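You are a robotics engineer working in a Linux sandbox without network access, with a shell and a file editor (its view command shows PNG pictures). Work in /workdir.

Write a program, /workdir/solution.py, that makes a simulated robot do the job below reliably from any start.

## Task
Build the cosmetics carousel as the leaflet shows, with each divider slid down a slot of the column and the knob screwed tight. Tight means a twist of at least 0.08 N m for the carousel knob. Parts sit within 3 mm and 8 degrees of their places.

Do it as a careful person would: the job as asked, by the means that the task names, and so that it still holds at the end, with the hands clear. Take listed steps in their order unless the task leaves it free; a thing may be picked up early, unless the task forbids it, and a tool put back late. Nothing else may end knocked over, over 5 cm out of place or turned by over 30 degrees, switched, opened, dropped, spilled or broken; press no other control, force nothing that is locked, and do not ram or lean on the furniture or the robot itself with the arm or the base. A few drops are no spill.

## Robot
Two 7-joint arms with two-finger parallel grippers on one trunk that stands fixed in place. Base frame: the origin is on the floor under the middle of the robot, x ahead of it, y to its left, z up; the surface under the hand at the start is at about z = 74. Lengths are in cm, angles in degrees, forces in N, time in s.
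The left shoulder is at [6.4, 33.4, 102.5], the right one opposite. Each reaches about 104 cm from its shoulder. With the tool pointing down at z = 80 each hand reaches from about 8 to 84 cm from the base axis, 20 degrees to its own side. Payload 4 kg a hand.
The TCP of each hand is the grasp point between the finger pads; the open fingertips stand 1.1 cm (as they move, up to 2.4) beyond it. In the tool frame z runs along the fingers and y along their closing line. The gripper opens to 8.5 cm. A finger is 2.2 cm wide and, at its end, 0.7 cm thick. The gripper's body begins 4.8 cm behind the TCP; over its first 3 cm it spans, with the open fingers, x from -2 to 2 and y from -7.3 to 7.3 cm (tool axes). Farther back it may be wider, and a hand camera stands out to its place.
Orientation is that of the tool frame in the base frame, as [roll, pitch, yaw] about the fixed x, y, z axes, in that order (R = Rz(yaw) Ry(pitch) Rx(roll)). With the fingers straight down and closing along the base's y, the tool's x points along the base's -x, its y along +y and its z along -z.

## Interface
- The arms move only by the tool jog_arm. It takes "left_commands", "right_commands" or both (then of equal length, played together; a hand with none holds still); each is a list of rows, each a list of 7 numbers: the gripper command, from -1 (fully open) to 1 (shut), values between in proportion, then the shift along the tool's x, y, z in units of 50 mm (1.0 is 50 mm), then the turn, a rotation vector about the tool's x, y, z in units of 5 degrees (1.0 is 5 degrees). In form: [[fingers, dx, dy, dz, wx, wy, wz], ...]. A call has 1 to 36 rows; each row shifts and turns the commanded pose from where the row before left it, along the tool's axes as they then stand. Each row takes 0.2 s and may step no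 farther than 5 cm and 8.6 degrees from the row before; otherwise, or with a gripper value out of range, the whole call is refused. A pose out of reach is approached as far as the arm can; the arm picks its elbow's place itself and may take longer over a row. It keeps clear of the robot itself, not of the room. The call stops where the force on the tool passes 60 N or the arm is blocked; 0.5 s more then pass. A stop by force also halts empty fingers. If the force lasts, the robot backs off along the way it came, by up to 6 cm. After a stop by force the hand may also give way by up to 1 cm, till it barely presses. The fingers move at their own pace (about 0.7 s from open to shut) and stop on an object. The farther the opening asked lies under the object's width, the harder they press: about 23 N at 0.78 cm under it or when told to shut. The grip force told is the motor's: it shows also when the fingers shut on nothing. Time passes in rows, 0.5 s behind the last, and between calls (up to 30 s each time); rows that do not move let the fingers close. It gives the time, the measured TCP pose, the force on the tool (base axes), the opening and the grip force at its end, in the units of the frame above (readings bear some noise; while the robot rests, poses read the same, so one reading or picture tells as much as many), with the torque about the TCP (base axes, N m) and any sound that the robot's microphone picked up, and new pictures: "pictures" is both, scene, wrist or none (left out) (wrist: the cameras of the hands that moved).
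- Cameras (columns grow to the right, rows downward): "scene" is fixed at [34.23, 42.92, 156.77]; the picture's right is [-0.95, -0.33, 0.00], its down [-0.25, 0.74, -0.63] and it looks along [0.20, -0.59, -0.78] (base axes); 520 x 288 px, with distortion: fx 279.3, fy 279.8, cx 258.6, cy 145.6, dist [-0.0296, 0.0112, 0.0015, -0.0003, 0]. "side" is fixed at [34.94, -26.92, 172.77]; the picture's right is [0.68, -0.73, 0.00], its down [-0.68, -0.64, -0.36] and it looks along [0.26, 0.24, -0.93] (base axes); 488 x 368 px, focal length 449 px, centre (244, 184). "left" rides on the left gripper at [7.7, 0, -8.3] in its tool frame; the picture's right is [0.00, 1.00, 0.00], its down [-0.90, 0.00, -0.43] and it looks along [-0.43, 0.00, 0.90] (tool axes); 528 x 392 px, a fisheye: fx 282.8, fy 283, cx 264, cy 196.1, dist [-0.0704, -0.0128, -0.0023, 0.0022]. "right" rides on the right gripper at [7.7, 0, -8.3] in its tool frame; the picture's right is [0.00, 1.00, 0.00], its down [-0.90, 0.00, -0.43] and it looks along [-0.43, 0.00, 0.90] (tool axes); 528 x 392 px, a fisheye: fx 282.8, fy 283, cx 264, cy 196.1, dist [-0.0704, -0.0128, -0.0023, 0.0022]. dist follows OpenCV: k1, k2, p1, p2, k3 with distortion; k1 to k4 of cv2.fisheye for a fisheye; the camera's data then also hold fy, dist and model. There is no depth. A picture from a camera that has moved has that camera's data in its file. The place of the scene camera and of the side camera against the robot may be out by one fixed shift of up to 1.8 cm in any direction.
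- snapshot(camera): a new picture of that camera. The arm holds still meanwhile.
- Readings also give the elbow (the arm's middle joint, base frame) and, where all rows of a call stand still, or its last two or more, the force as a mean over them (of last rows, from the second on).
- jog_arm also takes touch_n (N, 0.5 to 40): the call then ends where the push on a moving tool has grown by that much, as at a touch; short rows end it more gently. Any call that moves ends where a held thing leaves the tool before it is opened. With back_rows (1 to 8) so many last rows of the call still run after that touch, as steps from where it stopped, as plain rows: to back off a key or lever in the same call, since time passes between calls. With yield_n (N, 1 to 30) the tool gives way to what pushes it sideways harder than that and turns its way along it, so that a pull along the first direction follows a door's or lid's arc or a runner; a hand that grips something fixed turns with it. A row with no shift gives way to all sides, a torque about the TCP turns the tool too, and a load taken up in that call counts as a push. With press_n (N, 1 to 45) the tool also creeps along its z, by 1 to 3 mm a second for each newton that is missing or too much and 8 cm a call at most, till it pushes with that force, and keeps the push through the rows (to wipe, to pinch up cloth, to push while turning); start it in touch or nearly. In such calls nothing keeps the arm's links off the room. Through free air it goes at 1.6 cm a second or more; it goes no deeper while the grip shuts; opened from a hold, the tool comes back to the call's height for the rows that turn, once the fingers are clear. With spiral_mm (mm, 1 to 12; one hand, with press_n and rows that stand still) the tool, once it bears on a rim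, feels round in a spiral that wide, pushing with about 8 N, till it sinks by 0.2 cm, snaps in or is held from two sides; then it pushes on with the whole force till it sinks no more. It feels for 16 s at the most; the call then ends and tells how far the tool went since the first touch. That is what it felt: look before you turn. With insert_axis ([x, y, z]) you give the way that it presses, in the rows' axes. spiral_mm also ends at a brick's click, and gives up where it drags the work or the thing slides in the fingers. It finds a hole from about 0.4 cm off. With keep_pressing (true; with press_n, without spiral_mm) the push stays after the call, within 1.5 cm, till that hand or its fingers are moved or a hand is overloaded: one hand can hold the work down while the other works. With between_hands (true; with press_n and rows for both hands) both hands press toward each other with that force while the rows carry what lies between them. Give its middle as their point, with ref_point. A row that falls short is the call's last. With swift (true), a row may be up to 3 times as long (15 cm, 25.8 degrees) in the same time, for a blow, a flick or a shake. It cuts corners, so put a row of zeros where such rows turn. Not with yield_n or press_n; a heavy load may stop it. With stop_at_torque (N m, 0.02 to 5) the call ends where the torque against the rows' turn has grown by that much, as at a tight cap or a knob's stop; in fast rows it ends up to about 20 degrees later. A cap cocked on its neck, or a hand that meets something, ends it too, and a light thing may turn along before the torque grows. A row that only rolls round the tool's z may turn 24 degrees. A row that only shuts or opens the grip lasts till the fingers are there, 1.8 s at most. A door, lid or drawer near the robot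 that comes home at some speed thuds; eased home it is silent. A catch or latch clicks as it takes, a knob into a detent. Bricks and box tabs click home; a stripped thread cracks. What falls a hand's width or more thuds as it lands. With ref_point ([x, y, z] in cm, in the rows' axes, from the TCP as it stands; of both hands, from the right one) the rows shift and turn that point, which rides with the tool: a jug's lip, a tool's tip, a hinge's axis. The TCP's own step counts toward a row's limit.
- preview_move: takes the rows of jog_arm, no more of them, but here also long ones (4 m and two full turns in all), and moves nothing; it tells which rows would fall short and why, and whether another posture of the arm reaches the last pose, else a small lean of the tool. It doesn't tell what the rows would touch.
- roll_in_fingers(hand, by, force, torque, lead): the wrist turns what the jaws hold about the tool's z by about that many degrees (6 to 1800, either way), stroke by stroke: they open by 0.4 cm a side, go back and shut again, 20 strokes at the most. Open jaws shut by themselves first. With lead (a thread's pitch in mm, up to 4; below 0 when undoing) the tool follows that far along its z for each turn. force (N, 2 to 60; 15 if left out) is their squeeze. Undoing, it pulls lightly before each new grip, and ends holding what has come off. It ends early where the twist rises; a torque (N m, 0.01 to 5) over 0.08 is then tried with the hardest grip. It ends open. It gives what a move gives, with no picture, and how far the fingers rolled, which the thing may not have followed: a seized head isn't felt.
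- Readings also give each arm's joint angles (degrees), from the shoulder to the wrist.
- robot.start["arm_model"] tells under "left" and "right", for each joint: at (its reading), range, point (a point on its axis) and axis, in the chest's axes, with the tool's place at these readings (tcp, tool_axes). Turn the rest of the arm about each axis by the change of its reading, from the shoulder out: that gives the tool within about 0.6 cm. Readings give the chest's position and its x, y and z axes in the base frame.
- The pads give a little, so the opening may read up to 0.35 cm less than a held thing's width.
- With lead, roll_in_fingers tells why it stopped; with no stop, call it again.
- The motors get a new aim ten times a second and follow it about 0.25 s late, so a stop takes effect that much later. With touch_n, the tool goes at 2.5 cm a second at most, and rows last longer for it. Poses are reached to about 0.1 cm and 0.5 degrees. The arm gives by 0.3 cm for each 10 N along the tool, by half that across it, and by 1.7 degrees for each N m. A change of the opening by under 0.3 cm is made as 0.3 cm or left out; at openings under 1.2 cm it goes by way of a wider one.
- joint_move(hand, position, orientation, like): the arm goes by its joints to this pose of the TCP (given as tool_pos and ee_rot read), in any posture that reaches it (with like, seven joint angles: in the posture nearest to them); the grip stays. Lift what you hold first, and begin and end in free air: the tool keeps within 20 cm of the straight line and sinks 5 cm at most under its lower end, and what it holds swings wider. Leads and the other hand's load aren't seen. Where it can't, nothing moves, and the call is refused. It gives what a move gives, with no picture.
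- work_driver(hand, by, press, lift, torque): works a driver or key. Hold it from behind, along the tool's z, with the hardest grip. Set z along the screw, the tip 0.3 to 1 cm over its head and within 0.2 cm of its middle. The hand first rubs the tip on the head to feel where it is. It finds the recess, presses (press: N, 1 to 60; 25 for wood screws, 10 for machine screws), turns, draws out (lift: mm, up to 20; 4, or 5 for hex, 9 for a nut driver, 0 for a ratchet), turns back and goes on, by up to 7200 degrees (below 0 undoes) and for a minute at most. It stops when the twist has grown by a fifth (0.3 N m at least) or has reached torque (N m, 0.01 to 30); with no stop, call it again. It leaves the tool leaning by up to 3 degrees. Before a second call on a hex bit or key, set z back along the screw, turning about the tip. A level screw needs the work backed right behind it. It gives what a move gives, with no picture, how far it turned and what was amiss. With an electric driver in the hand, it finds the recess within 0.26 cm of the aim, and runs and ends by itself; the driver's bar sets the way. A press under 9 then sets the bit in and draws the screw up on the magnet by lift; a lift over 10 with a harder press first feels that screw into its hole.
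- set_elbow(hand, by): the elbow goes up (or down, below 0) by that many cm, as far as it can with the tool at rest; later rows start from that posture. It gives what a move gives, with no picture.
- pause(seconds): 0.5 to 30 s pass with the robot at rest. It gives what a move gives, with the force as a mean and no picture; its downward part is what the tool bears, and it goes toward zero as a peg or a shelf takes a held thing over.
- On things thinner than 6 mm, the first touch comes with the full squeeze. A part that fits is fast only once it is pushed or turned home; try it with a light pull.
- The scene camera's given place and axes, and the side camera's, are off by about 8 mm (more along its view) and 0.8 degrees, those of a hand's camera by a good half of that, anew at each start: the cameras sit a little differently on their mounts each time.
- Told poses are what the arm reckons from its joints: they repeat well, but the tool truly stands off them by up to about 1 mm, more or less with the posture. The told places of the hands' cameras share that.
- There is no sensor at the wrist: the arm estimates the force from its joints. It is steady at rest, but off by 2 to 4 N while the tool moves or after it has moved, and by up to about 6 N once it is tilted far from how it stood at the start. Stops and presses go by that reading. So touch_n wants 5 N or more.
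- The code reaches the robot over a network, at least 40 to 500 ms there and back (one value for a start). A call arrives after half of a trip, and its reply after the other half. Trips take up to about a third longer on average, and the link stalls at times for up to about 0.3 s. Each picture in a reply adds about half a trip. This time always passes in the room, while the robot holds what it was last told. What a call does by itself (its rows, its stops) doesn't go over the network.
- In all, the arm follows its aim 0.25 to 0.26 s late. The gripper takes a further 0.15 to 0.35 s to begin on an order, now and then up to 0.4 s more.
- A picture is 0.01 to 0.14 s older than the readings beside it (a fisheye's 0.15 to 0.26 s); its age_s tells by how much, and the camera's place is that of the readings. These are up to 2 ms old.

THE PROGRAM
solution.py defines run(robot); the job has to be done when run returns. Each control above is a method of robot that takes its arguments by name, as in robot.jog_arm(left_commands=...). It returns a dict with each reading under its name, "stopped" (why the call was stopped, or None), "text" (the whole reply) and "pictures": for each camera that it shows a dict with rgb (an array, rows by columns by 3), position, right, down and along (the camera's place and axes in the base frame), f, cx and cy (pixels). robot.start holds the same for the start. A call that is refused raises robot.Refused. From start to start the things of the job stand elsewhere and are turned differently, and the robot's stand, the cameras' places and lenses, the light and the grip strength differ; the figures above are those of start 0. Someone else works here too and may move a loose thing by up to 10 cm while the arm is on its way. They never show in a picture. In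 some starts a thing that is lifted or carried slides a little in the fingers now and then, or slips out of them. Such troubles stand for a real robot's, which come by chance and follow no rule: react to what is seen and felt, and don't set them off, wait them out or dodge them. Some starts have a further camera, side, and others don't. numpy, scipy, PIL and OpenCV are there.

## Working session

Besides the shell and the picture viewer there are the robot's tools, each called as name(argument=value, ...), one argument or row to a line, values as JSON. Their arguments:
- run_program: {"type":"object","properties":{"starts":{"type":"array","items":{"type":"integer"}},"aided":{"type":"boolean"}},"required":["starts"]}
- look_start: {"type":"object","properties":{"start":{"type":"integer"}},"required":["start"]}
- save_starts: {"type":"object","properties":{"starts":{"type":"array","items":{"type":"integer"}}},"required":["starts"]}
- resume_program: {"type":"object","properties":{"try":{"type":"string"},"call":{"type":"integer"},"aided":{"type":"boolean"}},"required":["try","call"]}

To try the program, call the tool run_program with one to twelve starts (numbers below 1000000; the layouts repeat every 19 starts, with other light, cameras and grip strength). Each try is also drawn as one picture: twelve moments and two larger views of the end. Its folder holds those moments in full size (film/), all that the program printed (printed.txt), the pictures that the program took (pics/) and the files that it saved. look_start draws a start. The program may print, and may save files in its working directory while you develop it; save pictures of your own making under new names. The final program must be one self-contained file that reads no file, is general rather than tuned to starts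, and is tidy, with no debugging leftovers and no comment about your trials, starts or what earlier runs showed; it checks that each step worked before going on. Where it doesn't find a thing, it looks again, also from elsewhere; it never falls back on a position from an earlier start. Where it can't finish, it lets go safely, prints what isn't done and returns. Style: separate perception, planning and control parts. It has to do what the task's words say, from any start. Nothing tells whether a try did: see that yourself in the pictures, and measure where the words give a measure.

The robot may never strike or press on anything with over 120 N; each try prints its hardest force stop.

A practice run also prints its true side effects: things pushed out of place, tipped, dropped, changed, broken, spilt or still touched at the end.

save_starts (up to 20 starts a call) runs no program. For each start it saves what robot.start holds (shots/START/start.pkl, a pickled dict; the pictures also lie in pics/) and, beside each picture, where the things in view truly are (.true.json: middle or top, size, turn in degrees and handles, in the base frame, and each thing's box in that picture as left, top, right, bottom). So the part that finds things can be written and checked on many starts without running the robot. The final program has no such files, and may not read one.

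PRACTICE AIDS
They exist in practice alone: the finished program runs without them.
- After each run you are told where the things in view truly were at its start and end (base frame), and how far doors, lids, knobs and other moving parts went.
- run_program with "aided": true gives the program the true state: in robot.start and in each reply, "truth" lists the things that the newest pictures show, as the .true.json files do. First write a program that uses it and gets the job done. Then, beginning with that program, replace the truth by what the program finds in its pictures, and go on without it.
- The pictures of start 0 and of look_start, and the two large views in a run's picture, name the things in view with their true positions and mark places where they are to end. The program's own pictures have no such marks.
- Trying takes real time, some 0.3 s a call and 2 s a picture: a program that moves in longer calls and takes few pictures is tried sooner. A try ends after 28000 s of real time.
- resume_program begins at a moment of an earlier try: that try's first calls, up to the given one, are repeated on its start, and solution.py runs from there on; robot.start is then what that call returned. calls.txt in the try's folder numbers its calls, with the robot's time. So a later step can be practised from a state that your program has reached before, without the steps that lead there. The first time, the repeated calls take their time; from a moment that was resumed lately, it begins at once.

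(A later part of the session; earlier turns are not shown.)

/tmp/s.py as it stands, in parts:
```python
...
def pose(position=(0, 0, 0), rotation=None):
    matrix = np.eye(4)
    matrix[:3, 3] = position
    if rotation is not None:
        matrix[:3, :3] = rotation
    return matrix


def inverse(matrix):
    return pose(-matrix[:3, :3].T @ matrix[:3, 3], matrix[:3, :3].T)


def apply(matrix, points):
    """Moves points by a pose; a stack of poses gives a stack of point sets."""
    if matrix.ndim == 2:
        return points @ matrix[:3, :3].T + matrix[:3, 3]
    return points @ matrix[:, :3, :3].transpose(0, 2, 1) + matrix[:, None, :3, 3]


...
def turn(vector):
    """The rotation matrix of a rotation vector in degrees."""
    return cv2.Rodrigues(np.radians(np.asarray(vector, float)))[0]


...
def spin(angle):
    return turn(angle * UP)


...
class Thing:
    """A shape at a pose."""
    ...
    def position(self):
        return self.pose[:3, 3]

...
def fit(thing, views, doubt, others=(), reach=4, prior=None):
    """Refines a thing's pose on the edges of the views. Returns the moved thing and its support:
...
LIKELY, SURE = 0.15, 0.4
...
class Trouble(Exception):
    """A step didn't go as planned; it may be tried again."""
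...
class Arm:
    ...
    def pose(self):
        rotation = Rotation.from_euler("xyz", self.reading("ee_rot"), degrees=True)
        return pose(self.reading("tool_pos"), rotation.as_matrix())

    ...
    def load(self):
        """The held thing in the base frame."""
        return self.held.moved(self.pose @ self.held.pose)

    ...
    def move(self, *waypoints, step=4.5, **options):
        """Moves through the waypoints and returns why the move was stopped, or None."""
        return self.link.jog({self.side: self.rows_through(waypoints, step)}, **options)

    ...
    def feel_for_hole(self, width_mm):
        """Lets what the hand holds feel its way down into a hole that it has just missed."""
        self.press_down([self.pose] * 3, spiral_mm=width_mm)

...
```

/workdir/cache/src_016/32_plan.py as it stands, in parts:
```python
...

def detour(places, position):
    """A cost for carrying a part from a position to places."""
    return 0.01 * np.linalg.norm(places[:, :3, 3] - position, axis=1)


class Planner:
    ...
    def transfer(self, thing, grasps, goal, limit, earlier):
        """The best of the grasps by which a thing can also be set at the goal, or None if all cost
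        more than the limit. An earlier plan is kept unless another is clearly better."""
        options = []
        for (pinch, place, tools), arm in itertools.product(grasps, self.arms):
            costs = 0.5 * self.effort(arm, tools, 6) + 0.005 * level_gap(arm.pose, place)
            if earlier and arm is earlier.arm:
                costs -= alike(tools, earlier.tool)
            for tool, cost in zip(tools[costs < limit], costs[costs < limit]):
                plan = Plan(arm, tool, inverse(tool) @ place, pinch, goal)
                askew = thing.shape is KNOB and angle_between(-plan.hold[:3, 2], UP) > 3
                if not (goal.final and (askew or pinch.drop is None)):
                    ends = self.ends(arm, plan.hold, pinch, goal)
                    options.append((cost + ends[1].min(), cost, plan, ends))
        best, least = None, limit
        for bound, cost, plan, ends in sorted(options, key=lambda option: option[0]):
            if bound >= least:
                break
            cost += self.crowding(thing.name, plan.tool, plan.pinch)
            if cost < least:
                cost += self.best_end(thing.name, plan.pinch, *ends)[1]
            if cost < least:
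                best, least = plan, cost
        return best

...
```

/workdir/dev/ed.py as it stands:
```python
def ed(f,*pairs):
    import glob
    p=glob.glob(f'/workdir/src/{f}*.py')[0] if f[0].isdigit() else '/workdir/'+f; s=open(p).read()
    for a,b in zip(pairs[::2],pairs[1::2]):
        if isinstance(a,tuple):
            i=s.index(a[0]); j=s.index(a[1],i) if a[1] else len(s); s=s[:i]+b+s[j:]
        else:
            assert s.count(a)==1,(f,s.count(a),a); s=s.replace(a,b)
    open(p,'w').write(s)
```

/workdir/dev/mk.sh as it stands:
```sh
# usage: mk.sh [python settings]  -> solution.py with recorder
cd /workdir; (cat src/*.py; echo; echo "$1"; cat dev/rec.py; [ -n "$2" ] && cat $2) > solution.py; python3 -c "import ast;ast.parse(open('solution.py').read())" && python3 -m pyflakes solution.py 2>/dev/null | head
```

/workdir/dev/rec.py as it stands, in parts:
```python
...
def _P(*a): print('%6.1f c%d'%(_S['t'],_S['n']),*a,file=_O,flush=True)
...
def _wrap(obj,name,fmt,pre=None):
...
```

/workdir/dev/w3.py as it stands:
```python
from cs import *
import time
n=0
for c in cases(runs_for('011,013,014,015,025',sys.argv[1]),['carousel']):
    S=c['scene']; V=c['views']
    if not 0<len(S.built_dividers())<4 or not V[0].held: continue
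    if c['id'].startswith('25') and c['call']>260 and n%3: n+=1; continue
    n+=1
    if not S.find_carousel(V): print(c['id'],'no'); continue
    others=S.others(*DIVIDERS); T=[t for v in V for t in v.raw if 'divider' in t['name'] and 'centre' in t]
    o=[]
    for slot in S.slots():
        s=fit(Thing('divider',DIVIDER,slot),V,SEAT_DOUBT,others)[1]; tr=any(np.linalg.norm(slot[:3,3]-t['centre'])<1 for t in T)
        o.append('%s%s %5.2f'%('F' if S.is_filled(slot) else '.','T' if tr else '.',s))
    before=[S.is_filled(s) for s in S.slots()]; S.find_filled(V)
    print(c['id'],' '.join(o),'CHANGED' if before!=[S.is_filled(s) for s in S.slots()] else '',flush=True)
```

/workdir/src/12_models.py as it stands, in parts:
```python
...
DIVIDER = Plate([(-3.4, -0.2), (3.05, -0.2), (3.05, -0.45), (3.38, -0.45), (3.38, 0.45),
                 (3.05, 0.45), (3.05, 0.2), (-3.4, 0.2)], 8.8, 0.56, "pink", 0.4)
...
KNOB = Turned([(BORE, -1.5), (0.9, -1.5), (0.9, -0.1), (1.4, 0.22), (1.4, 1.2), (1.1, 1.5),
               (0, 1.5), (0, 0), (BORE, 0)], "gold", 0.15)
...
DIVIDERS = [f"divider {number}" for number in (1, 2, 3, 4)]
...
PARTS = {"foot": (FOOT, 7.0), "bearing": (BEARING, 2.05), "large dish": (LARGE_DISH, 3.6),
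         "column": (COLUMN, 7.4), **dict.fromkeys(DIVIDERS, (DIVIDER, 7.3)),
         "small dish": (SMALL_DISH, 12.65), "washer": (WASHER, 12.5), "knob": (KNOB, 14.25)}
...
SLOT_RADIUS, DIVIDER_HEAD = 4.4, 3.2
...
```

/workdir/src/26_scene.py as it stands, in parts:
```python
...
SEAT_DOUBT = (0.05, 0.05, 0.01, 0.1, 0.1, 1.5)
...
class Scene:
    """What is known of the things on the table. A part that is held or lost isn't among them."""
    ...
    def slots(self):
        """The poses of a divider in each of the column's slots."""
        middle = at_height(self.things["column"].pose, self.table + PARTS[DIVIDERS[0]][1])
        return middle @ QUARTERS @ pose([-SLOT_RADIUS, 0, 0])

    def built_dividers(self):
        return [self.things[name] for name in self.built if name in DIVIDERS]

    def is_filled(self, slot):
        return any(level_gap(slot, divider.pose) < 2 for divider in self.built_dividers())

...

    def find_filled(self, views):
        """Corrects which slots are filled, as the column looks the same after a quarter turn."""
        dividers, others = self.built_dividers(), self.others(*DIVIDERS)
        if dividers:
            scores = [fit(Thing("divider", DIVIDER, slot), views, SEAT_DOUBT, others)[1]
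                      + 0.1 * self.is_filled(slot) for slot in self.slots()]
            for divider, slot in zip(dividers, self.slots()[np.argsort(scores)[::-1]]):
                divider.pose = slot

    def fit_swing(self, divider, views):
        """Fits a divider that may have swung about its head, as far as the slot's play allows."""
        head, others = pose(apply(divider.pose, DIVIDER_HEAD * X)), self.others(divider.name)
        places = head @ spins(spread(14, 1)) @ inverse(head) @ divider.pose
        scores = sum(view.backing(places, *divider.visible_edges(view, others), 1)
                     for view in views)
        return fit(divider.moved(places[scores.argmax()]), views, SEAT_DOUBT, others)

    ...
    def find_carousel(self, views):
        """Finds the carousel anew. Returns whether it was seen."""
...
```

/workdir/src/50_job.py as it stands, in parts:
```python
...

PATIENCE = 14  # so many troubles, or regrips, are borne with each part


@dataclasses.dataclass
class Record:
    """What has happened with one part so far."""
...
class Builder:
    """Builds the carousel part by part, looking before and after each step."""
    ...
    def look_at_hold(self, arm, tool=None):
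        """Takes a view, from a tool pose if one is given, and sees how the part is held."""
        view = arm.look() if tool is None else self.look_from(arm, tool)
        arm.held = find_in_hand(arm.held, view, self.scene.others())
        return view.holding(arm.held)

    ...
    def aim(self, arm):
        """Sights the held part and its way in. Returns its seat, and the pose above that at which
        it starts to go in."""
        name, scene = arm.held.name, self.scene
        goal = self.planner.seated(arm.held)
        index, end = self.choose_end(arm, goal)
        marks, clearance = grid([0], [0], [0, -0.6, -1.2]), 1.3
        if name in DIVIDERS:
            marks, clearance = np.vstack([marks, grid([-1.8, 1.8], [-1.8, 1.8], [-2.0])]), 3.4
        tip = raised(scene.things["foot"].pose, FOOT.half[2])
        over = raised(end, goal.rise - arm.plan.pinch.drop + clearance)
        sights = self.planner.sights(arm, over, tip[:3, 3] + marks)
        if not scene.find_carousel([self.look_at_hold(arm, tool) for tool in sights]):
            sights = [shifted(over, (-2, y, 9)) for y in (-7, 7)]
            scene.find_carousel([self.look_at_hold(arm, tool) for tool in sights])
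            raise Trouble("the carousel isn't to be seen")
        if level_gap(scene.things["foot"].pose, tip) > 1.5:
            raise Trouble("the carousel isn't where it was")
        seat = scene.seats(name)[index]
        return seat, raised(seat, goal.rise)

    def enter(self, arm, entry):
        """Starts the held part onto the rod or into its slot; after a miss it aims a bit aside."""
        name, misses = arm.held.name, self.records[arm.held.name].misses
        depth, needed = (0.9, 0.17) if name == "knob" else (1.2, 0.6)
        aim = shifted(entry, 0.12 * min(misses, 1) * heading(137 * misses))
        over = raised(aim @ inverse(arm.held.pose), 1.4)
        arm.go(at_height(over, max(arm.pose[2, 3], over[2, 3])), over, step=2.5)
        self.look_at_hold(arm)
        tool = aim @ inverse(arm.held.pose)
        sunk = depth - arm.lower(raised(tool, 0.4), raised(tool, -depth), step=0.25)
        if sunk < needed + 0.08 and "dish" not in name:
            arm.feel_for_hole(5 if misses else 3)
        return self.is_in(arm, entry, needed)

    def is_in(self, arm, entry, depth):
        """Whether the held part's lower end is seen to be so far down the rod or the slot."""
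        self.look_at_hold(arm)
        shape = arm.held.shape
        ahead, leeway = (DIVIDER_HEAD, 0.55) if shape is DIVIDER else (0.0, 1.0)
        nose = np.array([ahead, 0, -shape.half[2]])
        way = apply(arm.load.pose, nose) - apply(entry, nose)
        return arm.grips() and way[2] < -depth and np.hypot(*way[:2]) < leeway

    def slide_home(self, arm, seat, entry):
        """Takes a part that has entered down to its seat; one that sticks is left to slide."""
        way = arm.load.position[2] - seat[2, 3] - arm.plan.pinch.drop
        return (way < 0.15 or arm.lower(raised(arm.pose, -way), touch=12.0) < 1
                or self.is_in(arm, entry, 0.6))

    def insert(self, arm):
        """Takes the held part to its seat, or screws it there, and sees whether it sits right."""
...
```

```bash
cd /workdir; python3 - <<'E'
import sys; sys.path.insert(0,'dev')
from ed import ed
ed('26', ("    def find_filled(self, views):", "    def fit_swing("),
'''    def find_filled(self, views):
        """Corrects which slots are filled, as the column looks the same after a quarter turn.
        Returns whether there was anything to correct."""
        dividers, others = self.built_dividers(), self.others(*DIVIDERS)
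        if not dividers:
            return False
        filled = np.array([self.is_filled(slot) for slot in self.slots()])
        supports = [fit(Thing("divider", DIVIDER, slot), views, SEAT_DOUBT, others)[1]
                    for slot in self.slots()]
        best = np.argsort(supports + LIKELY * filled)[-len(dividers):]
        for divider, slot in zip(dividers, self.slots()[best]):
            divider.pose = slot
        return not filled[best].all()

''')
ed('50', """            raise Trouble("the carousel isn't where it was")
""", """            raise Trouble("the carousel isn't where it was")
        if name in DIVIDERS and scene.find_filled(views):
            raise Trouble("the column has turned")
""",
"""        if not scene.find_carousel([self.look_at_hold(arm, tool) for tool in sights]):
""", """        views = [self.look_at_hold(arm, tool) for tool in sights]
        if not scene.find_carousel(views):
""",
"""        depth, needed = (0.9, 0.17) if name == "knob" else (1.2, 0.6)
""", """        depth, needed = ENTRY_DEPTHS[arm.held.shape]
""",
"return self.is_in(arm, entry, needed)", "return self.is_in(arm, entry)",
'''    def is_in(self, arm, entry, depth):
        """Whether the held part's lower end is seen to be so far down the rod or the slot."""
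''', '''    def is_in(self, arm, entry):
        """Whether the held part's lower end is seen to be well down the rod or the slot."""
''',
"way[2] < -depth and", "-way[2] > ENTRY_DEPTHS[shape][1] and",
"or self.is_in(arm, entry, 0.6))", "or self.is_in(arm, entry))",
"""are borne with each part
""", """are borne with each part
# How far each shape is led onto the rod or into its slot at first, and how far it has to get.
ENTRY_DEPTHS = {**{shape: (1.2, 0.6) for shape, _ in PARTS.values()},
                DIVIDER: (1.2, 0.9), KNOB: (0.9, 0.17)}
""")
ed('32', '''def detour(places, position):''', '''def blindness(plan):
    """A cost for a grip at which the camera looks along a divider's head, and so can hardly tell
    how the divider hangs."""
    x, y, _ = apply(inverse(plan.hold), plan.arm.camera.mount[:3, 3])
    return max(3 - np.hypot(x - DIVIDER_HEAD, y), 0)


def detour(places, position):''',
"""                    ends = self.ends(arm, plan.hold, pinch, goal)
""", """                    cost += blindness(plan) if goal.final and thing.shape is DIVIDER else 0
                    ends = self.ends(arm, plan.hold, pinch, goal)
""")
E
awk 'length>100' src/*.py; python3 dev/unused.py | head -2; cat dev/p2.sh; sed -n 1,60p dev/p1.py; (time sh dev/p2.sh dev/p1.py) 2>&1 | tail -45 | cut -c1-220
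```

```text
unused ['_']
undefined set()
(python3 $1 "range(19,29)" $2 > /tmp/a1 2>&1 & python3 $1 "range(29,38)" $2 > /tmp/a2 2>&1; wait); cat /tmp/a1 /tmp/a2
# planner dry run on cached surveys
from sv import *
class FA:
    def __init__(s,side,st,cam):
        s.side=side; s.reach=Reach(side,st); s.camera=cam; s.opening=s.width=OPEN; s.held=None; s.park()
    def park(s): s.pose=pose([44,50 if s.side=='left' else -50,101],facing(0)); s.azimuth=0
    def sweep(s,w,step=4.5,ts=8.): return s.reach.sweep(s.pose,s.azimuth,w,step,ts)
    def go(s,T): s.pose=T; a=s.reach.azimuth(T); s.azimuth=a+wrap(facing_angles(T[:3,:3])[0]-a)
def scene_of(n):
    st,cams,views,T=survey_log(n); P,C=pickle.load(open(f'cache/{n}.pkl','rb')); S=Scene()
    for k,p in P.items(): S.things[k]=Thing(k,PARTS[k][0] if k in PARTS else {'board':BOARD,'leaflet':LEAFLET}.get(k,HOLDER),p)
    c=Cloth.__new__(Cloth); c.__dict__=C; S.scenery=[S.things['leaflet'],c]; S.survey_views=views
    k=S.things['knob']; tk=[t for t in T if t.name=='knob'][0]
    k.pose=pose(tk.position,{13:turn([0,73,0]),5:spin(60)@turn([0,90,0])}.get(n%19,turn([tk.tilt,0,0])))
    return S,[FA(h,st,cams[h]) for h in('left','right')]
fa=lambda T:'%d/%d'%tuple(facing_angles(T[:3,:3])[:2].round())
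if __name__=='__main__':
  for n in eval(sys.argv[1]):
    S,arms=scene_of(n); PL=Planner(S,arms); out=[]; t0=time.time()
    def travel(a,T):
        w=PL.route(a,T)
        if w is None: out.append('NOROUTE')
        a.go(T)
    for name in PARTS:
        for k in range(4):
            p=PL.next_move(name,None,k)
            if not p: out.append(name+' NOPLAN'); break
            a=p.arm; a.opening=a.width=opening_for(p.pinch)
            for o in arms:
                if o is not a: T=o.pose; az=o.azimuth; o.park(); G=o.pose; o.pose=T; o.azimuth=az; travel(o,G)
            for T in PL.peeks(a,p.tool,S.things[name]): travel(a,T)
            th=S.things.pop(name); pl=min(equivalents(th),key=lambda q:np.linalg.norm(apply(q,np.array(p.pinch.anchor,float))-p.tool[:3,3])+9*np.linalg.norm(q[:3,:3]@p.pinch.axis-p.tool[:3,1]))
            a.held=th.moved(p.hold); a.width=p.pinch.width; a.go(raised(p.tool,3))
            E_=PL.ends(a,a.held.pose,p.pinch,p.goal); end=E_[0][PL.best_end(name,p.pinch,*E_)[0]]
            if p.goal.final:
                top=raised(end,p.goal.rise+1.2-p.pinch.drop); f=S.things['foot'].position
                pts=np.array([[f[0],f[1],z] for z in(86.5,87.2,88)]); ss=PL.sights(a,top,pts)
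                for T in ss: travel(a,T)
                if len(ss)<2: out.append('ONESIGHT')
            else: travel(a,raised(end,3))
            S.things[name]=th.moved(raised(end,-p.pinch.drop)@a.held.pose); a.held=None; a.width=a.opening; a.go(raised(end,p.goal.rise+2 if p.goal.final else 5))
            if name[:3] in("col","kno") or not p.goal.final and name!="foot": out.append(f"{name[:3]}{a.side[0].upper()} {fa(p.tool)}>{fa(end)}"+('' if p.goal.final else '@%d,%d'%tuple(end[:2,3])))
            if p.goal.final or name=='foot': S.built.append(name); break
    print(n%19,round(time.time()-t0),' '.join(out),flush=True)
0 5 colL -159/55>-90/-35 knoR 45/0>60/0
1 6 beaL 1/0>-15/0@45,21 colL -2/0>0/0 knoR 0/0>45/0
2 5 colL -19/12>0/12 knoR 0/0>45/0
3 5 colL -15/0>-90/0 knoR 0/12>75/12@42,23 knoR 62/0>45/0
4 4 colL -34/0>0/0 knoR 30/0>60/0
5 5 colL 35/12>-90/12 knoL -120/55>45/-35@41,-23 knoL -57/0>-45/0
6 4 colL -20/0>0/0 knoR 0/0>45/0
7 6 colL -32/-36>-135/55@41,-23 colL -45/0>-90/0 knoR 60/-12>15/-12@40,-23 knoR 15/0>45/0
8 5 colL -40/0>0/0 knoR 0/0>45/0
9 6 colL -27/0>-90/0 knoL -90/63>60/-27@50,-23 knoR -120/-45>105/45@52,22 knoL -15/0>-45/0
10 5 colL 0/24>-135/63@41,-21 colL -45/0>-90/0 knoR 60/0>45/0
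11 5 colL 27/0>0/0 knoR 30/24>75/24@46,23 knoL -9/0>-45/0
12 4 colL -31/0>0/0 knoR 30/0>45/0
13 6 colL -53/12>-90/12 knoR 0/24>90/7@41,24 knoL 90/-45>-135/45@41,-23 knoL -60/0>-45/0
14 6 colL -17/24>0/24 knoR 75/-36>120/54@52,23 knoL 120/-45>-120/45@52,-22 knoR 11/0>45/0
15 5 colL 32/0>-90/0 knoR 60/-25>15/-25@40,-23 knoR 16/0>45/0
16 4 colL 53/0>0/0 knoR 0/24>60/24@51,23 knoL -17/0>-45/0
17 5 colL 42/24>-90/24 knoR 0/0>45/0
18 5 colL -29/12>0/12 knoR 75/0>45/0

real	0m59.491s
user	1m47.371s
sys	0m2.221s
```

```bash
cd /workdir; cat > dev/twist.py <<'E'
_T={'n':0,'fake':False,'knob':0,'force':None,'checks':0}
_init=Builder.__init__
def __init(s,robot):
    _init(s,robot); _T['on']=int(abs(robot.start['left_tool_pos'][0])*100)%3>0; _P('HOOKS',_T['on'])
Builder.__init__=__init
_rel=Builder.release
def _release(s,arm,place):
    if _T['on'] and arm.held.name in DIVIDERS and arm.plan.goal.final:
        _T['n']+=1
        if _T['n']==3 and arm.load.position[2]<place[2,3]+0.6:
            mid=pose(place[:3,3]); _P('TWIST')
            arm.move(*[mid@pose(rotation=spin(a))@inverse(mid)@arm.pose for a in (1.5,3.2)],step=0.3)
            _T['fake']=True
    return _rel(s,arm,place)
Builder.release=_release
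_sh=Scene.shows
def _shows(s,*a):
    r=_sh(s,*a); f,_T['fake']=_T['fake'],False
    return r or f
Scene.shows=_shows
_ii=Builder.is_in
def _is_in(s,arm,*a):
    r=_ii(s,arm,*a); _P('is_in',r)
    if arm.held.name=='knob' and _T['on']:
        _T['knob']+=1
        if _T['knob']==1: arm.feel_for_hole(3); _P('FORCED MISS'); return False
    return r
Builder.is_in=_is_in
_wrap(Scene,'find_askew',lambda r,s,v:'ASKEW %s %s'%(r,[(t['name'][-7:],t['yaw']) for t in _S['truth'] if 'divider' in t['name'] or 'column' in t['name']]))
_adv2=Builder.advance
def _advance2(s,name):
    if _tm.time()-_S['t0']>3000: print('harness time cap'); raise _Stop
    _adv2(s,name)
Builder.advance=_advance2
E
sh dev/mk.sh "" dev/twist.py; cd dev; sed -i 's/before=\[S.is_filled(s) for s in S.slots()\]; S.find_filled(V)/ch=S.find_filled(V)/; s/if before!=\[S.is_filled(s) for s in S.slots()\] else/if ch else/' w3.py; timeout 300 python3 w3.py 0 | grep -c "" ; timeout 300 python3 w3.py 0 | grep CHANGED; cd ..; python3 - <<'E'
import pickle
for n in (101,111,1023,1064,1084,1054,1000,1001,1002,1005,1008,1015):
    st=pickle.load(open(f'shots/{n}/start.pkl','rb')); print(n,n%19,int(abs(st['left_tool_pos'][0])*100)%3>0)
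E
```

```text
30
25_101/231 .T  0.32 F. -0.06 FT  0.53 FT  0.26 CHANGED
25_101/243 .T  0.53 F. -0.02 FT  0.51 FT  0.42 CHANGED
25_101/255 .T  0.45 F. -0.08 FT  0.52 FT  0.53 CHANGED
25_101/267 .T  0.48 F. -0.07 FT  0.25 FT  0.53 CHANGED
25_101/362 .T  0.56 F.  0.00 FT  0.12 FT  0.49 CHANGED
25_101/398 .T  0.50 F. -0.04 FT  0.37 FT  0.55 CHANGED
101 6 True
111 16 False
1023 16 True
1064 0 True
1084 1 False
1054 9 True
1000 12 True
1001 13 False
1002 14 True
1005 17 False
1008 1 True
1015 8 True
```

run_program(
  starts=[101,111,1023,1064,1084,1000,1001,1002],
  aided=true,
)

```text
start 101: the program ran to its end; ended at 789 s after 357 calls; force stops 0; side effects: none; picture: runs/026_start101/film.png
truly, at the start (base frame, cm): thrust bearing middle [74.5, 34.5, 75.9], turned 90.0 degrees; large carousel dish middle [60.6, 19.3, 76.0], turned 109.0 degrees; slotted column middle [54.9, 37.6, 78.5], turned -20.0 degrees; pink divider middle [64.6, -15.0, 79.3], turned -180.0 degrees; pink divider middle [64.6, -21.0, 79.3], turned -180.0 degrees; pink divider middle [64.6, -27.0, 79.3], turned -180.0 degrees; pink divider middle [64.6, -33.0, 79.3], turned -180.0 degrees; small carousel dish middle [77.5, -17.5, 75.6], turned 90.0 degrees; carousel washer middle [76.5, -27.5, 75.9], turned 90.0 degrees; carousel knob middle [61.5, -38.6, 76.4], turned -67.0 degrees; carousel foot middle [69.0, 0.0, 81.9], turned 90.0 degrees; carousel parts board middle [71.5, 0.0, 75.3], turned -90.0 degrees
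truly, at the end (base frame, cm): thrust bearing middle [46.4, 0.2, 76.0], turned 22.0 degrees; large carousel dish middle [46.4, 0.2, 77.6], turned 97.0 degrees; slotted column middle [46.4, 0.1, 81.4], turned 2.0 degrees; pink divider middle [50.8, 0.4, 81.3], turned 3.0 degrees; pink divider middle [42.1, 0.0, 81.3], turned -180.0 degrees; pink divider middle [46.6, -4.2, 81.3], turned -88.0 degrees; pink divider middle [46.2, 4.5, 81.3], turned 94.0 degrees; small carousel dish middle [46.4, 0.2, 86.6], turned 124.0 degrees; carousel washer middle [46.4, 0.1, 86.5], turned 134.0 degrees; carousel knob middle [50.6, -23.9, 75.5], turned -98.0 degrees; blue t-shirt middle [68.3, -60.5, 77.2], its own corners (two of the hem, then the upper outer ends) [[60.4, -61.0, 74.1], [67.6, -60.2, 74.1], [73.3, -70.4, 74.1], [62.8, -52.9, 74.1]], the middle of its top edge [76.7, -62.8, 74.5], 21% lying open
Trouble with the divider 4: the divider 4 slipped out of the fingers.
Trouble with the small dish: the small dish slipped out of the fingers.
Trouble with the small dish: the small dish slipped out of the fingers.
Trouble with the knob: the knob doesn't come off its thread.
harness time cap

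start 111: the program ran to its end; ended at 810 s after 311 calls; force stops 0; side effects: none; picture: runs/026_start111/film.png
truly, at the start (base frame, cm): thrust bearing middle [74.5, 39.5, 75.9], turned 90.0 degrees; large carousel dish middle [67.6, 23.5, 76.0], turned -97.0 degrees; slotted column middle [66.7, 43.4, 79.4], turned -37.0 degrees; pink divider middle [64.6, -10.0, 79.3], turned -180.0 degrees; pink divider middle [64.6, -16.0, 79.3], turned -180.0 degrees; pink divider middle [64.6, -22.0, 79.3], turned -180.0 degrees; pink divider middle [64.6, -28.0, 79.3], turned -180.0 degrees; small carousel dish middle [77.5, -12.5, 75.6], turned 90.0 degrees; carousel washer middle [76.5, -22.5, 75.9], turned 90.0 degrees; carousel knob middle [87.3, -26.6, 75.5], turned -163.0 degrees; carousel foot middle [69.0, 5.0, 81.9], turned 90.0 degrees; carousel parts board middle [71.5, 5.0, 75.3], turned -90.0 degrees
truly, at the end (base frame, cm): thrust bearing middle [46.0, 0.0, 76.0], turned -151.0 degrees; large carousel dish middle [46.1, -0.1, 77.6], turned -159.0 degrees; slotted column middle [45.9, 0.0, 81.4], turned -92.0 degrees; pink divider middle [41.6, 0.2, 81.3], turned 177.0 degrees; pink divider middle [45.8, -4.5, 81.3], turned -93.0 degrees; pink divider middle [46.3, 4.3, 81.3], turned 86.0 degrees; pink divider middle [50.3, -0.2, 81.3], turned -3.0 degrees; small carousel dish middle [46.0, 0.0, 86.6], turned 104.0 degrees; carousel washer middle [46.1, 0.0, 86.5], turned 135.0 degrees; carousel knob middle [46.0, -0.1, 88.3], turned -128.0 degrees; blue t-shirt middle [68.3, -55.5, 77.2], its own corners (two of the hem, then the upper outer ends) [[60.4, -56.0, 74.1], [67.6, -55.2, 74.1], [73.3, -65.4, 74.1], [62.8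, -47.9, 74.1]], the middle of its top edge [76.7, -57.8, 74.5], 21% lying open
Trouble with the large dish: the fingers missed the large dish.
Trouble with the divider 1: the divider 1 slipped out of the fingers.
The carousel is built and its knob is tight.

start 1023: the program ran to its end; ended at 704 s after 295 calls; force stops 0; side effects: none; picture: runs/026_start1023/film.png
truly, at the start (base frame, cm): thrust bearing middle [74.5, 39.5, 75.9], turned 90.0 degrees; large carousel dish middle [67.6, 23.5, 76.0], turned -97.0 degrees; slotted column middle [66.7, 43.4, 79.4], turned -37.0 degrees; pink divider middle [64.6, -10.0, 79.3], turned 180.0 degrees; pink divider middle [64.6, -16.0, 79.3], turned 180.0 degrees; pink divider middle [64.6, -22.0, 79.3], turned 180.0 degrees; pink divider middle [64.6, -28.0, 79.3], turned 180.0 degrees; small carousel dish middle [77.5, -12.5, 75.6], turned 90.0 degrees; carousel washer middle [76.5, -22.5, 75.9], turned 90.0 degrees; carousel knob middle [87.3, -26.6, 75.5], turned -163.0 degrees; carousel foot middle [69.0, 5.0, 81.9], turned 90.0 degrees; carousel parts board middle [71.5, 5.0, 75.3], turned -90.0 degrees
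truly, at the end (base frame, cm): thrust bearing middle [45.8, 0.3, 76.0], turned -136.0 degrees; large carousel dish middle [45.9, 0.3, 77.6], turned -117.0 degrees; slotted column middle [45.9, 0.3, 81.4], turned -82.0 degrees; pink divider middle [45.2, 4.5, 81.3], turned 99.0 degrees; pink divider middle [46.4, -4.1, 81.3], turned -83.0 degrees; pink divider middle [41.5, -0.3, 81.3], turned -172.0 degrees; pink divider middle [50.3, 1.0, 81.3], turned 8.0 degrees; small carousel dish middle [45.8, 0.3, 86.6], turned 115.0 degrees; carousel washer middle [45.9, 0.3, 86.5], turned 139.0 degrees; carousel knob middle [45.9, 0.2, 89.0], turned -85.0 degrees; blue t-shirt middle [68.3, -55.6, 77.2], its own corners (two of the hem, then the upper outer ends) [[60.4, -56.0, 74.1], [67.6, -55.2, 74.1], [73.2, -65.4, 74.1], [62.8, -47.9, 74.1]], the middle of its top edge [76.7, -57.9, 74.5], 21% lying open
Trouble with the knob: the knob isn't where it was.
Trouble with the knob: the knob doesn't come off its thread.
harness time cap

start 1064: the program ran to its end; ended at 755 s after 296 calls; force stops 0; side effects: none; picture: runs/026_start1064/film.png
truly, at the start (base frame, cm): thrust bearing middle [64.5, 24.5, 75.9], turned 90.0 degrees; large carousel dish middle [60.5, 10.5, 76.0], turned 90.0 degrees; slotted column middle [41.8, -4.6, 75.8], turned 22.0 degrees; pink divider middle [54.6, -25.0, 79.3], turned -180.0 degrees; pink divider middle [54.6, -31.0, 79.3], turned -180.0 degrees; pink divider middle [54.6, -37.0, 79.3], turned -180.0 degrees; pink divider middle [54.6, -43.0, 79.3], turned -180.0 degrees; small carousel dish middle [67.5, -27.5, 75.6], turned 90.0 degrees; carousel washer middle [66.5, -37.5, 75.9], turned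 90.0 degrees; carousel knob middle [72.0, -18.0, 76.4], turned 110.0 degrees; carousel foot middle [59.0, -10.0, 81.9], turned 90.0 degrees; carousel parts board middle [61.5, -10.0, 75.3], turned -90.0 degrees; blue t-shirt middle [58.3, -70.5, 77.2], its own corners (two of the hem, then the upper outer ends) [[50.4, -71.0, 74.1], [57.6, -70.2, 74.1], [63.3, -80.4, 74.1], [52.8, -62.9, 74.1]], the middle of its top edge [66.7, -72.8, 74.5], 21% lying open
truly, at the end (base frame, cm): thrust bearing middle [31.6, 10.7, 76.0], turned 145.0 degrees; large carousel dish middle [31.7, 10.6, 77.6], turned 133.0 degrees; slotted column middle [31.6, 10.6, 81.4], turned 132.0 degrees; pink divider middle [34.7, 13.7, 81.3], turned 46.0 degrees; pink divider middle [28.8, 13.9, 81.3], turned 132.0 degrees; pink divider middle [34.5, 7.4, 81.3], turned -49.0 degrees; pink divider middle [28.2, 7.8, 81.3], turned -140.0 degrees; small carousel dish middle [31.6, 10.6, 86.6], turned 176.0 degrees; carousel washer middle [31.6, 10.7, 86.5], turned -162.0 degrees; carousel knob middle [31.6, 10.6, 88.3], turned 102.0 degrees; blue t-shirt middle [58.3, -70.5, 77.2], its own corners (two of the hem, then the upper outer ends) [[50.4, -71.0, 74.1], [57.6, -70.2, 74.1], [63.3, -80.4, 74.1], [52.8, -62.9, 74.1]], the middle of its top edge [66.7, -72.8, 74.5], 21% lying open
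Trouble with the knob: the knob doesn't come off its thread.
The carousel is built and its knob is tight.

start 1084: the program ran to its end; ended at 790 s after 321 calls; force stops 0; side effects: none; picture: runs/026_start1084/film.png
truly, at the start (base frame, cm): thrust bearing middle [69.5, 39.5, 75.9], turned 90.0 degrees; large carousel dish middle [65.5, 25.5, 76.0], turned 90.0 degrees; slotted column middle [62.5, 37.0, 79.4], turned -2.0 degrees; pink divider middle [59.6, -10.0, 79.3], turned 180.0 degrees; pink divider middle [59.6, -16.0, 79.3], turned 180.0 degrees; pink divider middle [59.6, -22.0, 79.3], turned 180.0 degrees; pink divider middle [59.6, -28.0, 79.3], turned 180.0 degrees; small carousel dish middle [72.5, -12.5, 75.6], turned 90.0 degrees; carousel washer middle [71.5, -22.5, 75.9], turned 90.0 degrees; carousel knob middle [48.0, -36.9, 75.5], turned 111.0 degrees; carousel foot middle [64.0, 5.0, 81.9], turned 90.0 degrees; carousel parts board middle [66.5, 5.0, 75.3], turned -90.0 degrees
truly, at the end (base frame, cm): thrust bearing middle [43.9, 0.0, 76.0], turned 30.0 degrees; large carousel dish middle [43.9, -0.1, 77.6], turned 64.0 degrees; slotted column middle [43.8, -0.1, 81.4], turned 1.0 degrees; pink divider middle [44.0, -4.4, 81.3], turned -90.0 degrees; pink divider middle [39.5, -0.2, 81.3], turned -179.0 degrees; pink divider middle [43.8, 4.3, 81.3], turned 90.0 degrees; pink divider middle [48.1, 0.0, 81.3], turned 1.0 degrees; small carousel dish middle [44.0, -0.1, 86.6], turned 139.0 degrees; carousel washer middle [43.9, 0.0, 86.5], turned 129.0 degrees; carousel knob middle [43.9, -0.1, 88.3], turned -48.0 degrees; blue t-shirt middle [63.3, -55.6, 77.2], its own corners (two of the hem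, then the upper outer ends) [[55.4, -56.0, 74.1], [62.6, -55.2, 74.1], [68.2, -65.4, 74.1], [57.8, -47.9, 74.1]], the middle of its top edge [71.7, -57.9, 74.5], 21% lying open
Trouble with the divider 4: the divider 4 didn't go in.
Trouble with the divider 4: the divider 4 didn't go in.
Trouble with the divider 4: the divider 4 can't be put in place as it is held.
Trouble with the divider 4: the divider 4 didn't go in.
The carousel is built and its knob is tight.

start 1000: the program ran to its end; ended at 640 s after 319 calls; force stops 0; side effects: none; picture: runs/026_start1000/film.png
truly, at the start (base frame, cm): thrust bearing middle [74.5, 34.5, 75.9], turned 90.0 degrees; large carousel dish middle [70.5, 20.5, 76.0], turned 90.0 degrees; slotted column middle [53.1, 12.6, 78.5], turned -120.0 degrees; pink divider middle [64.6, -15.0, 79.3], turned -180.0 degrees; pink divider middle [64.6, -21.0, 79.3], turned -180.0 degrees; pink divider middle [64.6, -27.0, 79.3], turned -180.0 degrees; pink divider middle [64.6, -33.0, 79.3], turned -180.0 degrees; small carousel dish middle [79.4, -15.9, 75.6], turned -70.0 degrees; carousel washer middle [76.5, -27.5, 75.9], turned 90.0 degrees; carousel knob middle [50.7, -14.4, 75.5], turned 63.0 degrees; carousel foot middle [69.0, 0.0, 81.9], turned 90.0 degrees; carousel parts board middle [71.5, 0.0, 75.3], turned -90.0 degrees
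truly, at the end (base frame, cm): thrust bearing middle [43.0, -0.2, 76.0], turned 66.0 degrees; large carousel dish middle [43.0, -0.2, 77.6], turned 121.0 degrees; slotted column middle [43.0, -0.2, 81.4], turned -38.0 degrees; pink divider middle [40.3, -3.6, 81.3], turned -129.0 degrees; pink divider middle [46.5, -2.9, 81.3], turned -38.0 degrees; pink divider middle [39.6, 2.5, 81.3], turned 143.0 degrees; pink divider middle [45.8, 3.2, 81.3], turned 51.0 degrees; small carousel dish middle [43.0, -0.2, 86.6], turned -13.0 degrees; carousel washer middle [43.1, -0.2, 86.5], turned -172.0 degrees; carousel knob middle [43.1, -0.2, 89.0], turned 136.0 degrees; carousel foot middle [43.1, -0.2, 81.0], turned 121.0 degrees; carousel parts board middle [71.5, 0.0, 75.3], turned -90.0 degrees
Trouble with the bearing: the bearing slipped out of the fingers.
Trouble with the small dish: the small dish slipped out of the fingers.
Trouble with the knob: the knob doesn't come off its thread.
Trouble with the knob: the knob isn't to be found.
Trouble with the knob: the knob isn't to be found.
Trouble with the knob: the knob isn't to be found.
Trouble with the knob: the knob isn't to be found.
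Trouble with the knob: the knob isn't to be found.
Trouble with the knob: the knob isn't to be found.
Trouble with the knob: the knob isn't to be found.
Trouble with the knob: the knob isn't to be found.
Trouble with the knob: the knob isn't to be found.
Trouble with the knob: the knob isn't to be found.
Trouble with the knob: the knob isn't to be found.
Trouble with the knob: the knob isn't to be found.
Trouble with the knob: the knob isn't to be found.
Trouble with the knob: the knob isn't to be found.
Not done: knob (the knob isn't to be found).

start 1001: the program ran to its end; ended at 836 s after 462 calls; force stops 0; side effects: none; picture: runs/026_start1001/film.png
truly, at the start (base frame, cm): thrust bearing middle [64.5, 34.5, 75.9], turned 90.0 degrees; large carousel dish middle [57.5, 21.4, 76.0], turned -3.0 degrees; slotted column middle [74.0, 11.0, 79.4], turned 127.0 degrees; pink divider middle [54.6, -15.0, 79.3], turned -180.0 degrees; pink divider middle [54.6, -21.0, 79.3], turned -180.0 degrees; pink divider middle [54.6, -27.0, 79.3], turned -180.0 degrees; pink divider middle [54.6, -33.0, 79.3], turned -180.0 degrees; small carousel dish middle [56.4, -42.9, 75.3], turned 1.0 degrees; carousel washer middle [66.5, -27.5, 75.9], turned 90.0 degrees; carousel knob middle [76.7, -11.2, 75.3], turned -99.0 degrees; carousel foot middle [59.0, 0.0, 81.9], turned 90.0 degrees; carousel parts board middle [61.5, 0.0, 75.3], turned -90.0 degrees; carousel leaflet middle [89.1, 1.4, 87.3], turned -90.0 degrees
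truly, at the end (base frame, cm): large carousel dish middle [39.1, 0.0, 77.6], turned -40.0 degrees; slotted column middle [39.1, 0.0, 81.4], turned 93.0 degrees; pink divider middle [38.8, 4.4, 81.3], turned 92.0 degrees; pink divider middle [34.6, -0.2, 81.3], turned -178.0 degrees; pink divider middle [39.1, -4.4, 81.3], turned -89.0 degrees; pink divider middle [43.5, 0.3, 81.3], turned 3.0 degrees; small carousel dish middle [39.0, 0.1, 86.6], turned 91.0 degrees; carousel washer middle [39.0, 0.0, 86.5], turned 136.0 degrees; carousel knob middle [40.4, -24.0, 75.5], turned 48.0 degrees; blue t-shirt middle [58.3, -60.5, 77.2], its own corners (two of the hem, then the upper outer ends) [[50.4, -61.0, 74.1], [57.6, -60.2, 74.1], [63.3, -70.4, 74.1], [52.8, -52.9, 74.1]], the middle of its top edge [66.7, -62.8, 74.5], 21% lying open
harness time cap

start 1002: the program ran to its end; ended at 719 s after 320 calls; force stops 0; side effects: none; picture: runs/026_start1002/film.png
truly, at the start (base frame, cm): thrust bearing middle [74.5, 34.5, 75.9], turned 90.0 degrees; large carousel dish middle [67.0, 20.4, 76.0], turned -164.0 degrees; slotted column middle [81.7, 18.3, 79.4], turned 73.0 degrees; pink divider middle [64.6, -15.0, 79.3], turned 180.0 degrees; pink divider middle [64.6, -21.0, 79.3], turned 180.0 degrees; pink divider middle [64.6, -27.0, 79.3], turned 180.0 degrees; pink divider middle [64.6, -33.0, 79.3], turned 180.0 degrees; small carousel dish middle [76.1, -16.0, 75.6], turned -92.0 degrees; carousel washer middle [76.5, -27.5, 75.9], turned 90.0 degrees; carousel knob middle [68.4, -45.0, 75.5], turned -135.0 degrees; blue t-shirt middle [68.3, -60.6, 77.2], its own corners (two of the hem, then the upper outer ends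) [[60.4, -61.0, 74.1], [67.6, -60.2, 74.1], [73.2, -70.4, 74.1], [62.8, -52.9, 74.1]], the middle of its top edge [76.7, -62.9, 74.5], 21% lying open; carousel foot middle [69.0, 0.0, 81.9], turned 90.0 degrees; carousel parts board middle [71.5, 0.0, 75.3], turned -90.0 degrees
truly, at the end (base frame, cm): thrust bearing middle [45.5, -0.5, 76.0], turned 124.0 degrees; large carousel dish middle [45.5, -0.6, 77.6], turned -72.0 degrees; slotted column middle [45.5, -0.5, 81.4], turned -160.0 degrees; pink divider middle [44.2, 3.7, 81.3], turned 107.0 degrees; pink divider middle [47.0, -4.6, 81.3], turned -71.0 degrees; pink divider middle [49.6, 1.1, 81.3], turned 22.0 degrees; pink divider middle [41.4, -2.0, 81.3], turned -159.0 degrees; small carousel dish middle [45.5, -0.5, 86.6], turned -15.0 degrees; carousel washer middle [45.5, -0.5, 86.5], turned -118.0 degrees; carousel knob middle [45.5, -0.6, 89.0], turned 51.0 degrees; carousel foot middle [45.5, -0.6, 81.0], turned -178.0 degrees; carousel parts board middle [71.5, 0.0, 75.3], turned -90.0 degrees
The divider 3 stands askew and is set anew.
Trouble with the knob: the knob doesn't come off its thread.
Trouble with the knob: the knob isn't to be found.
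harness time cap
```

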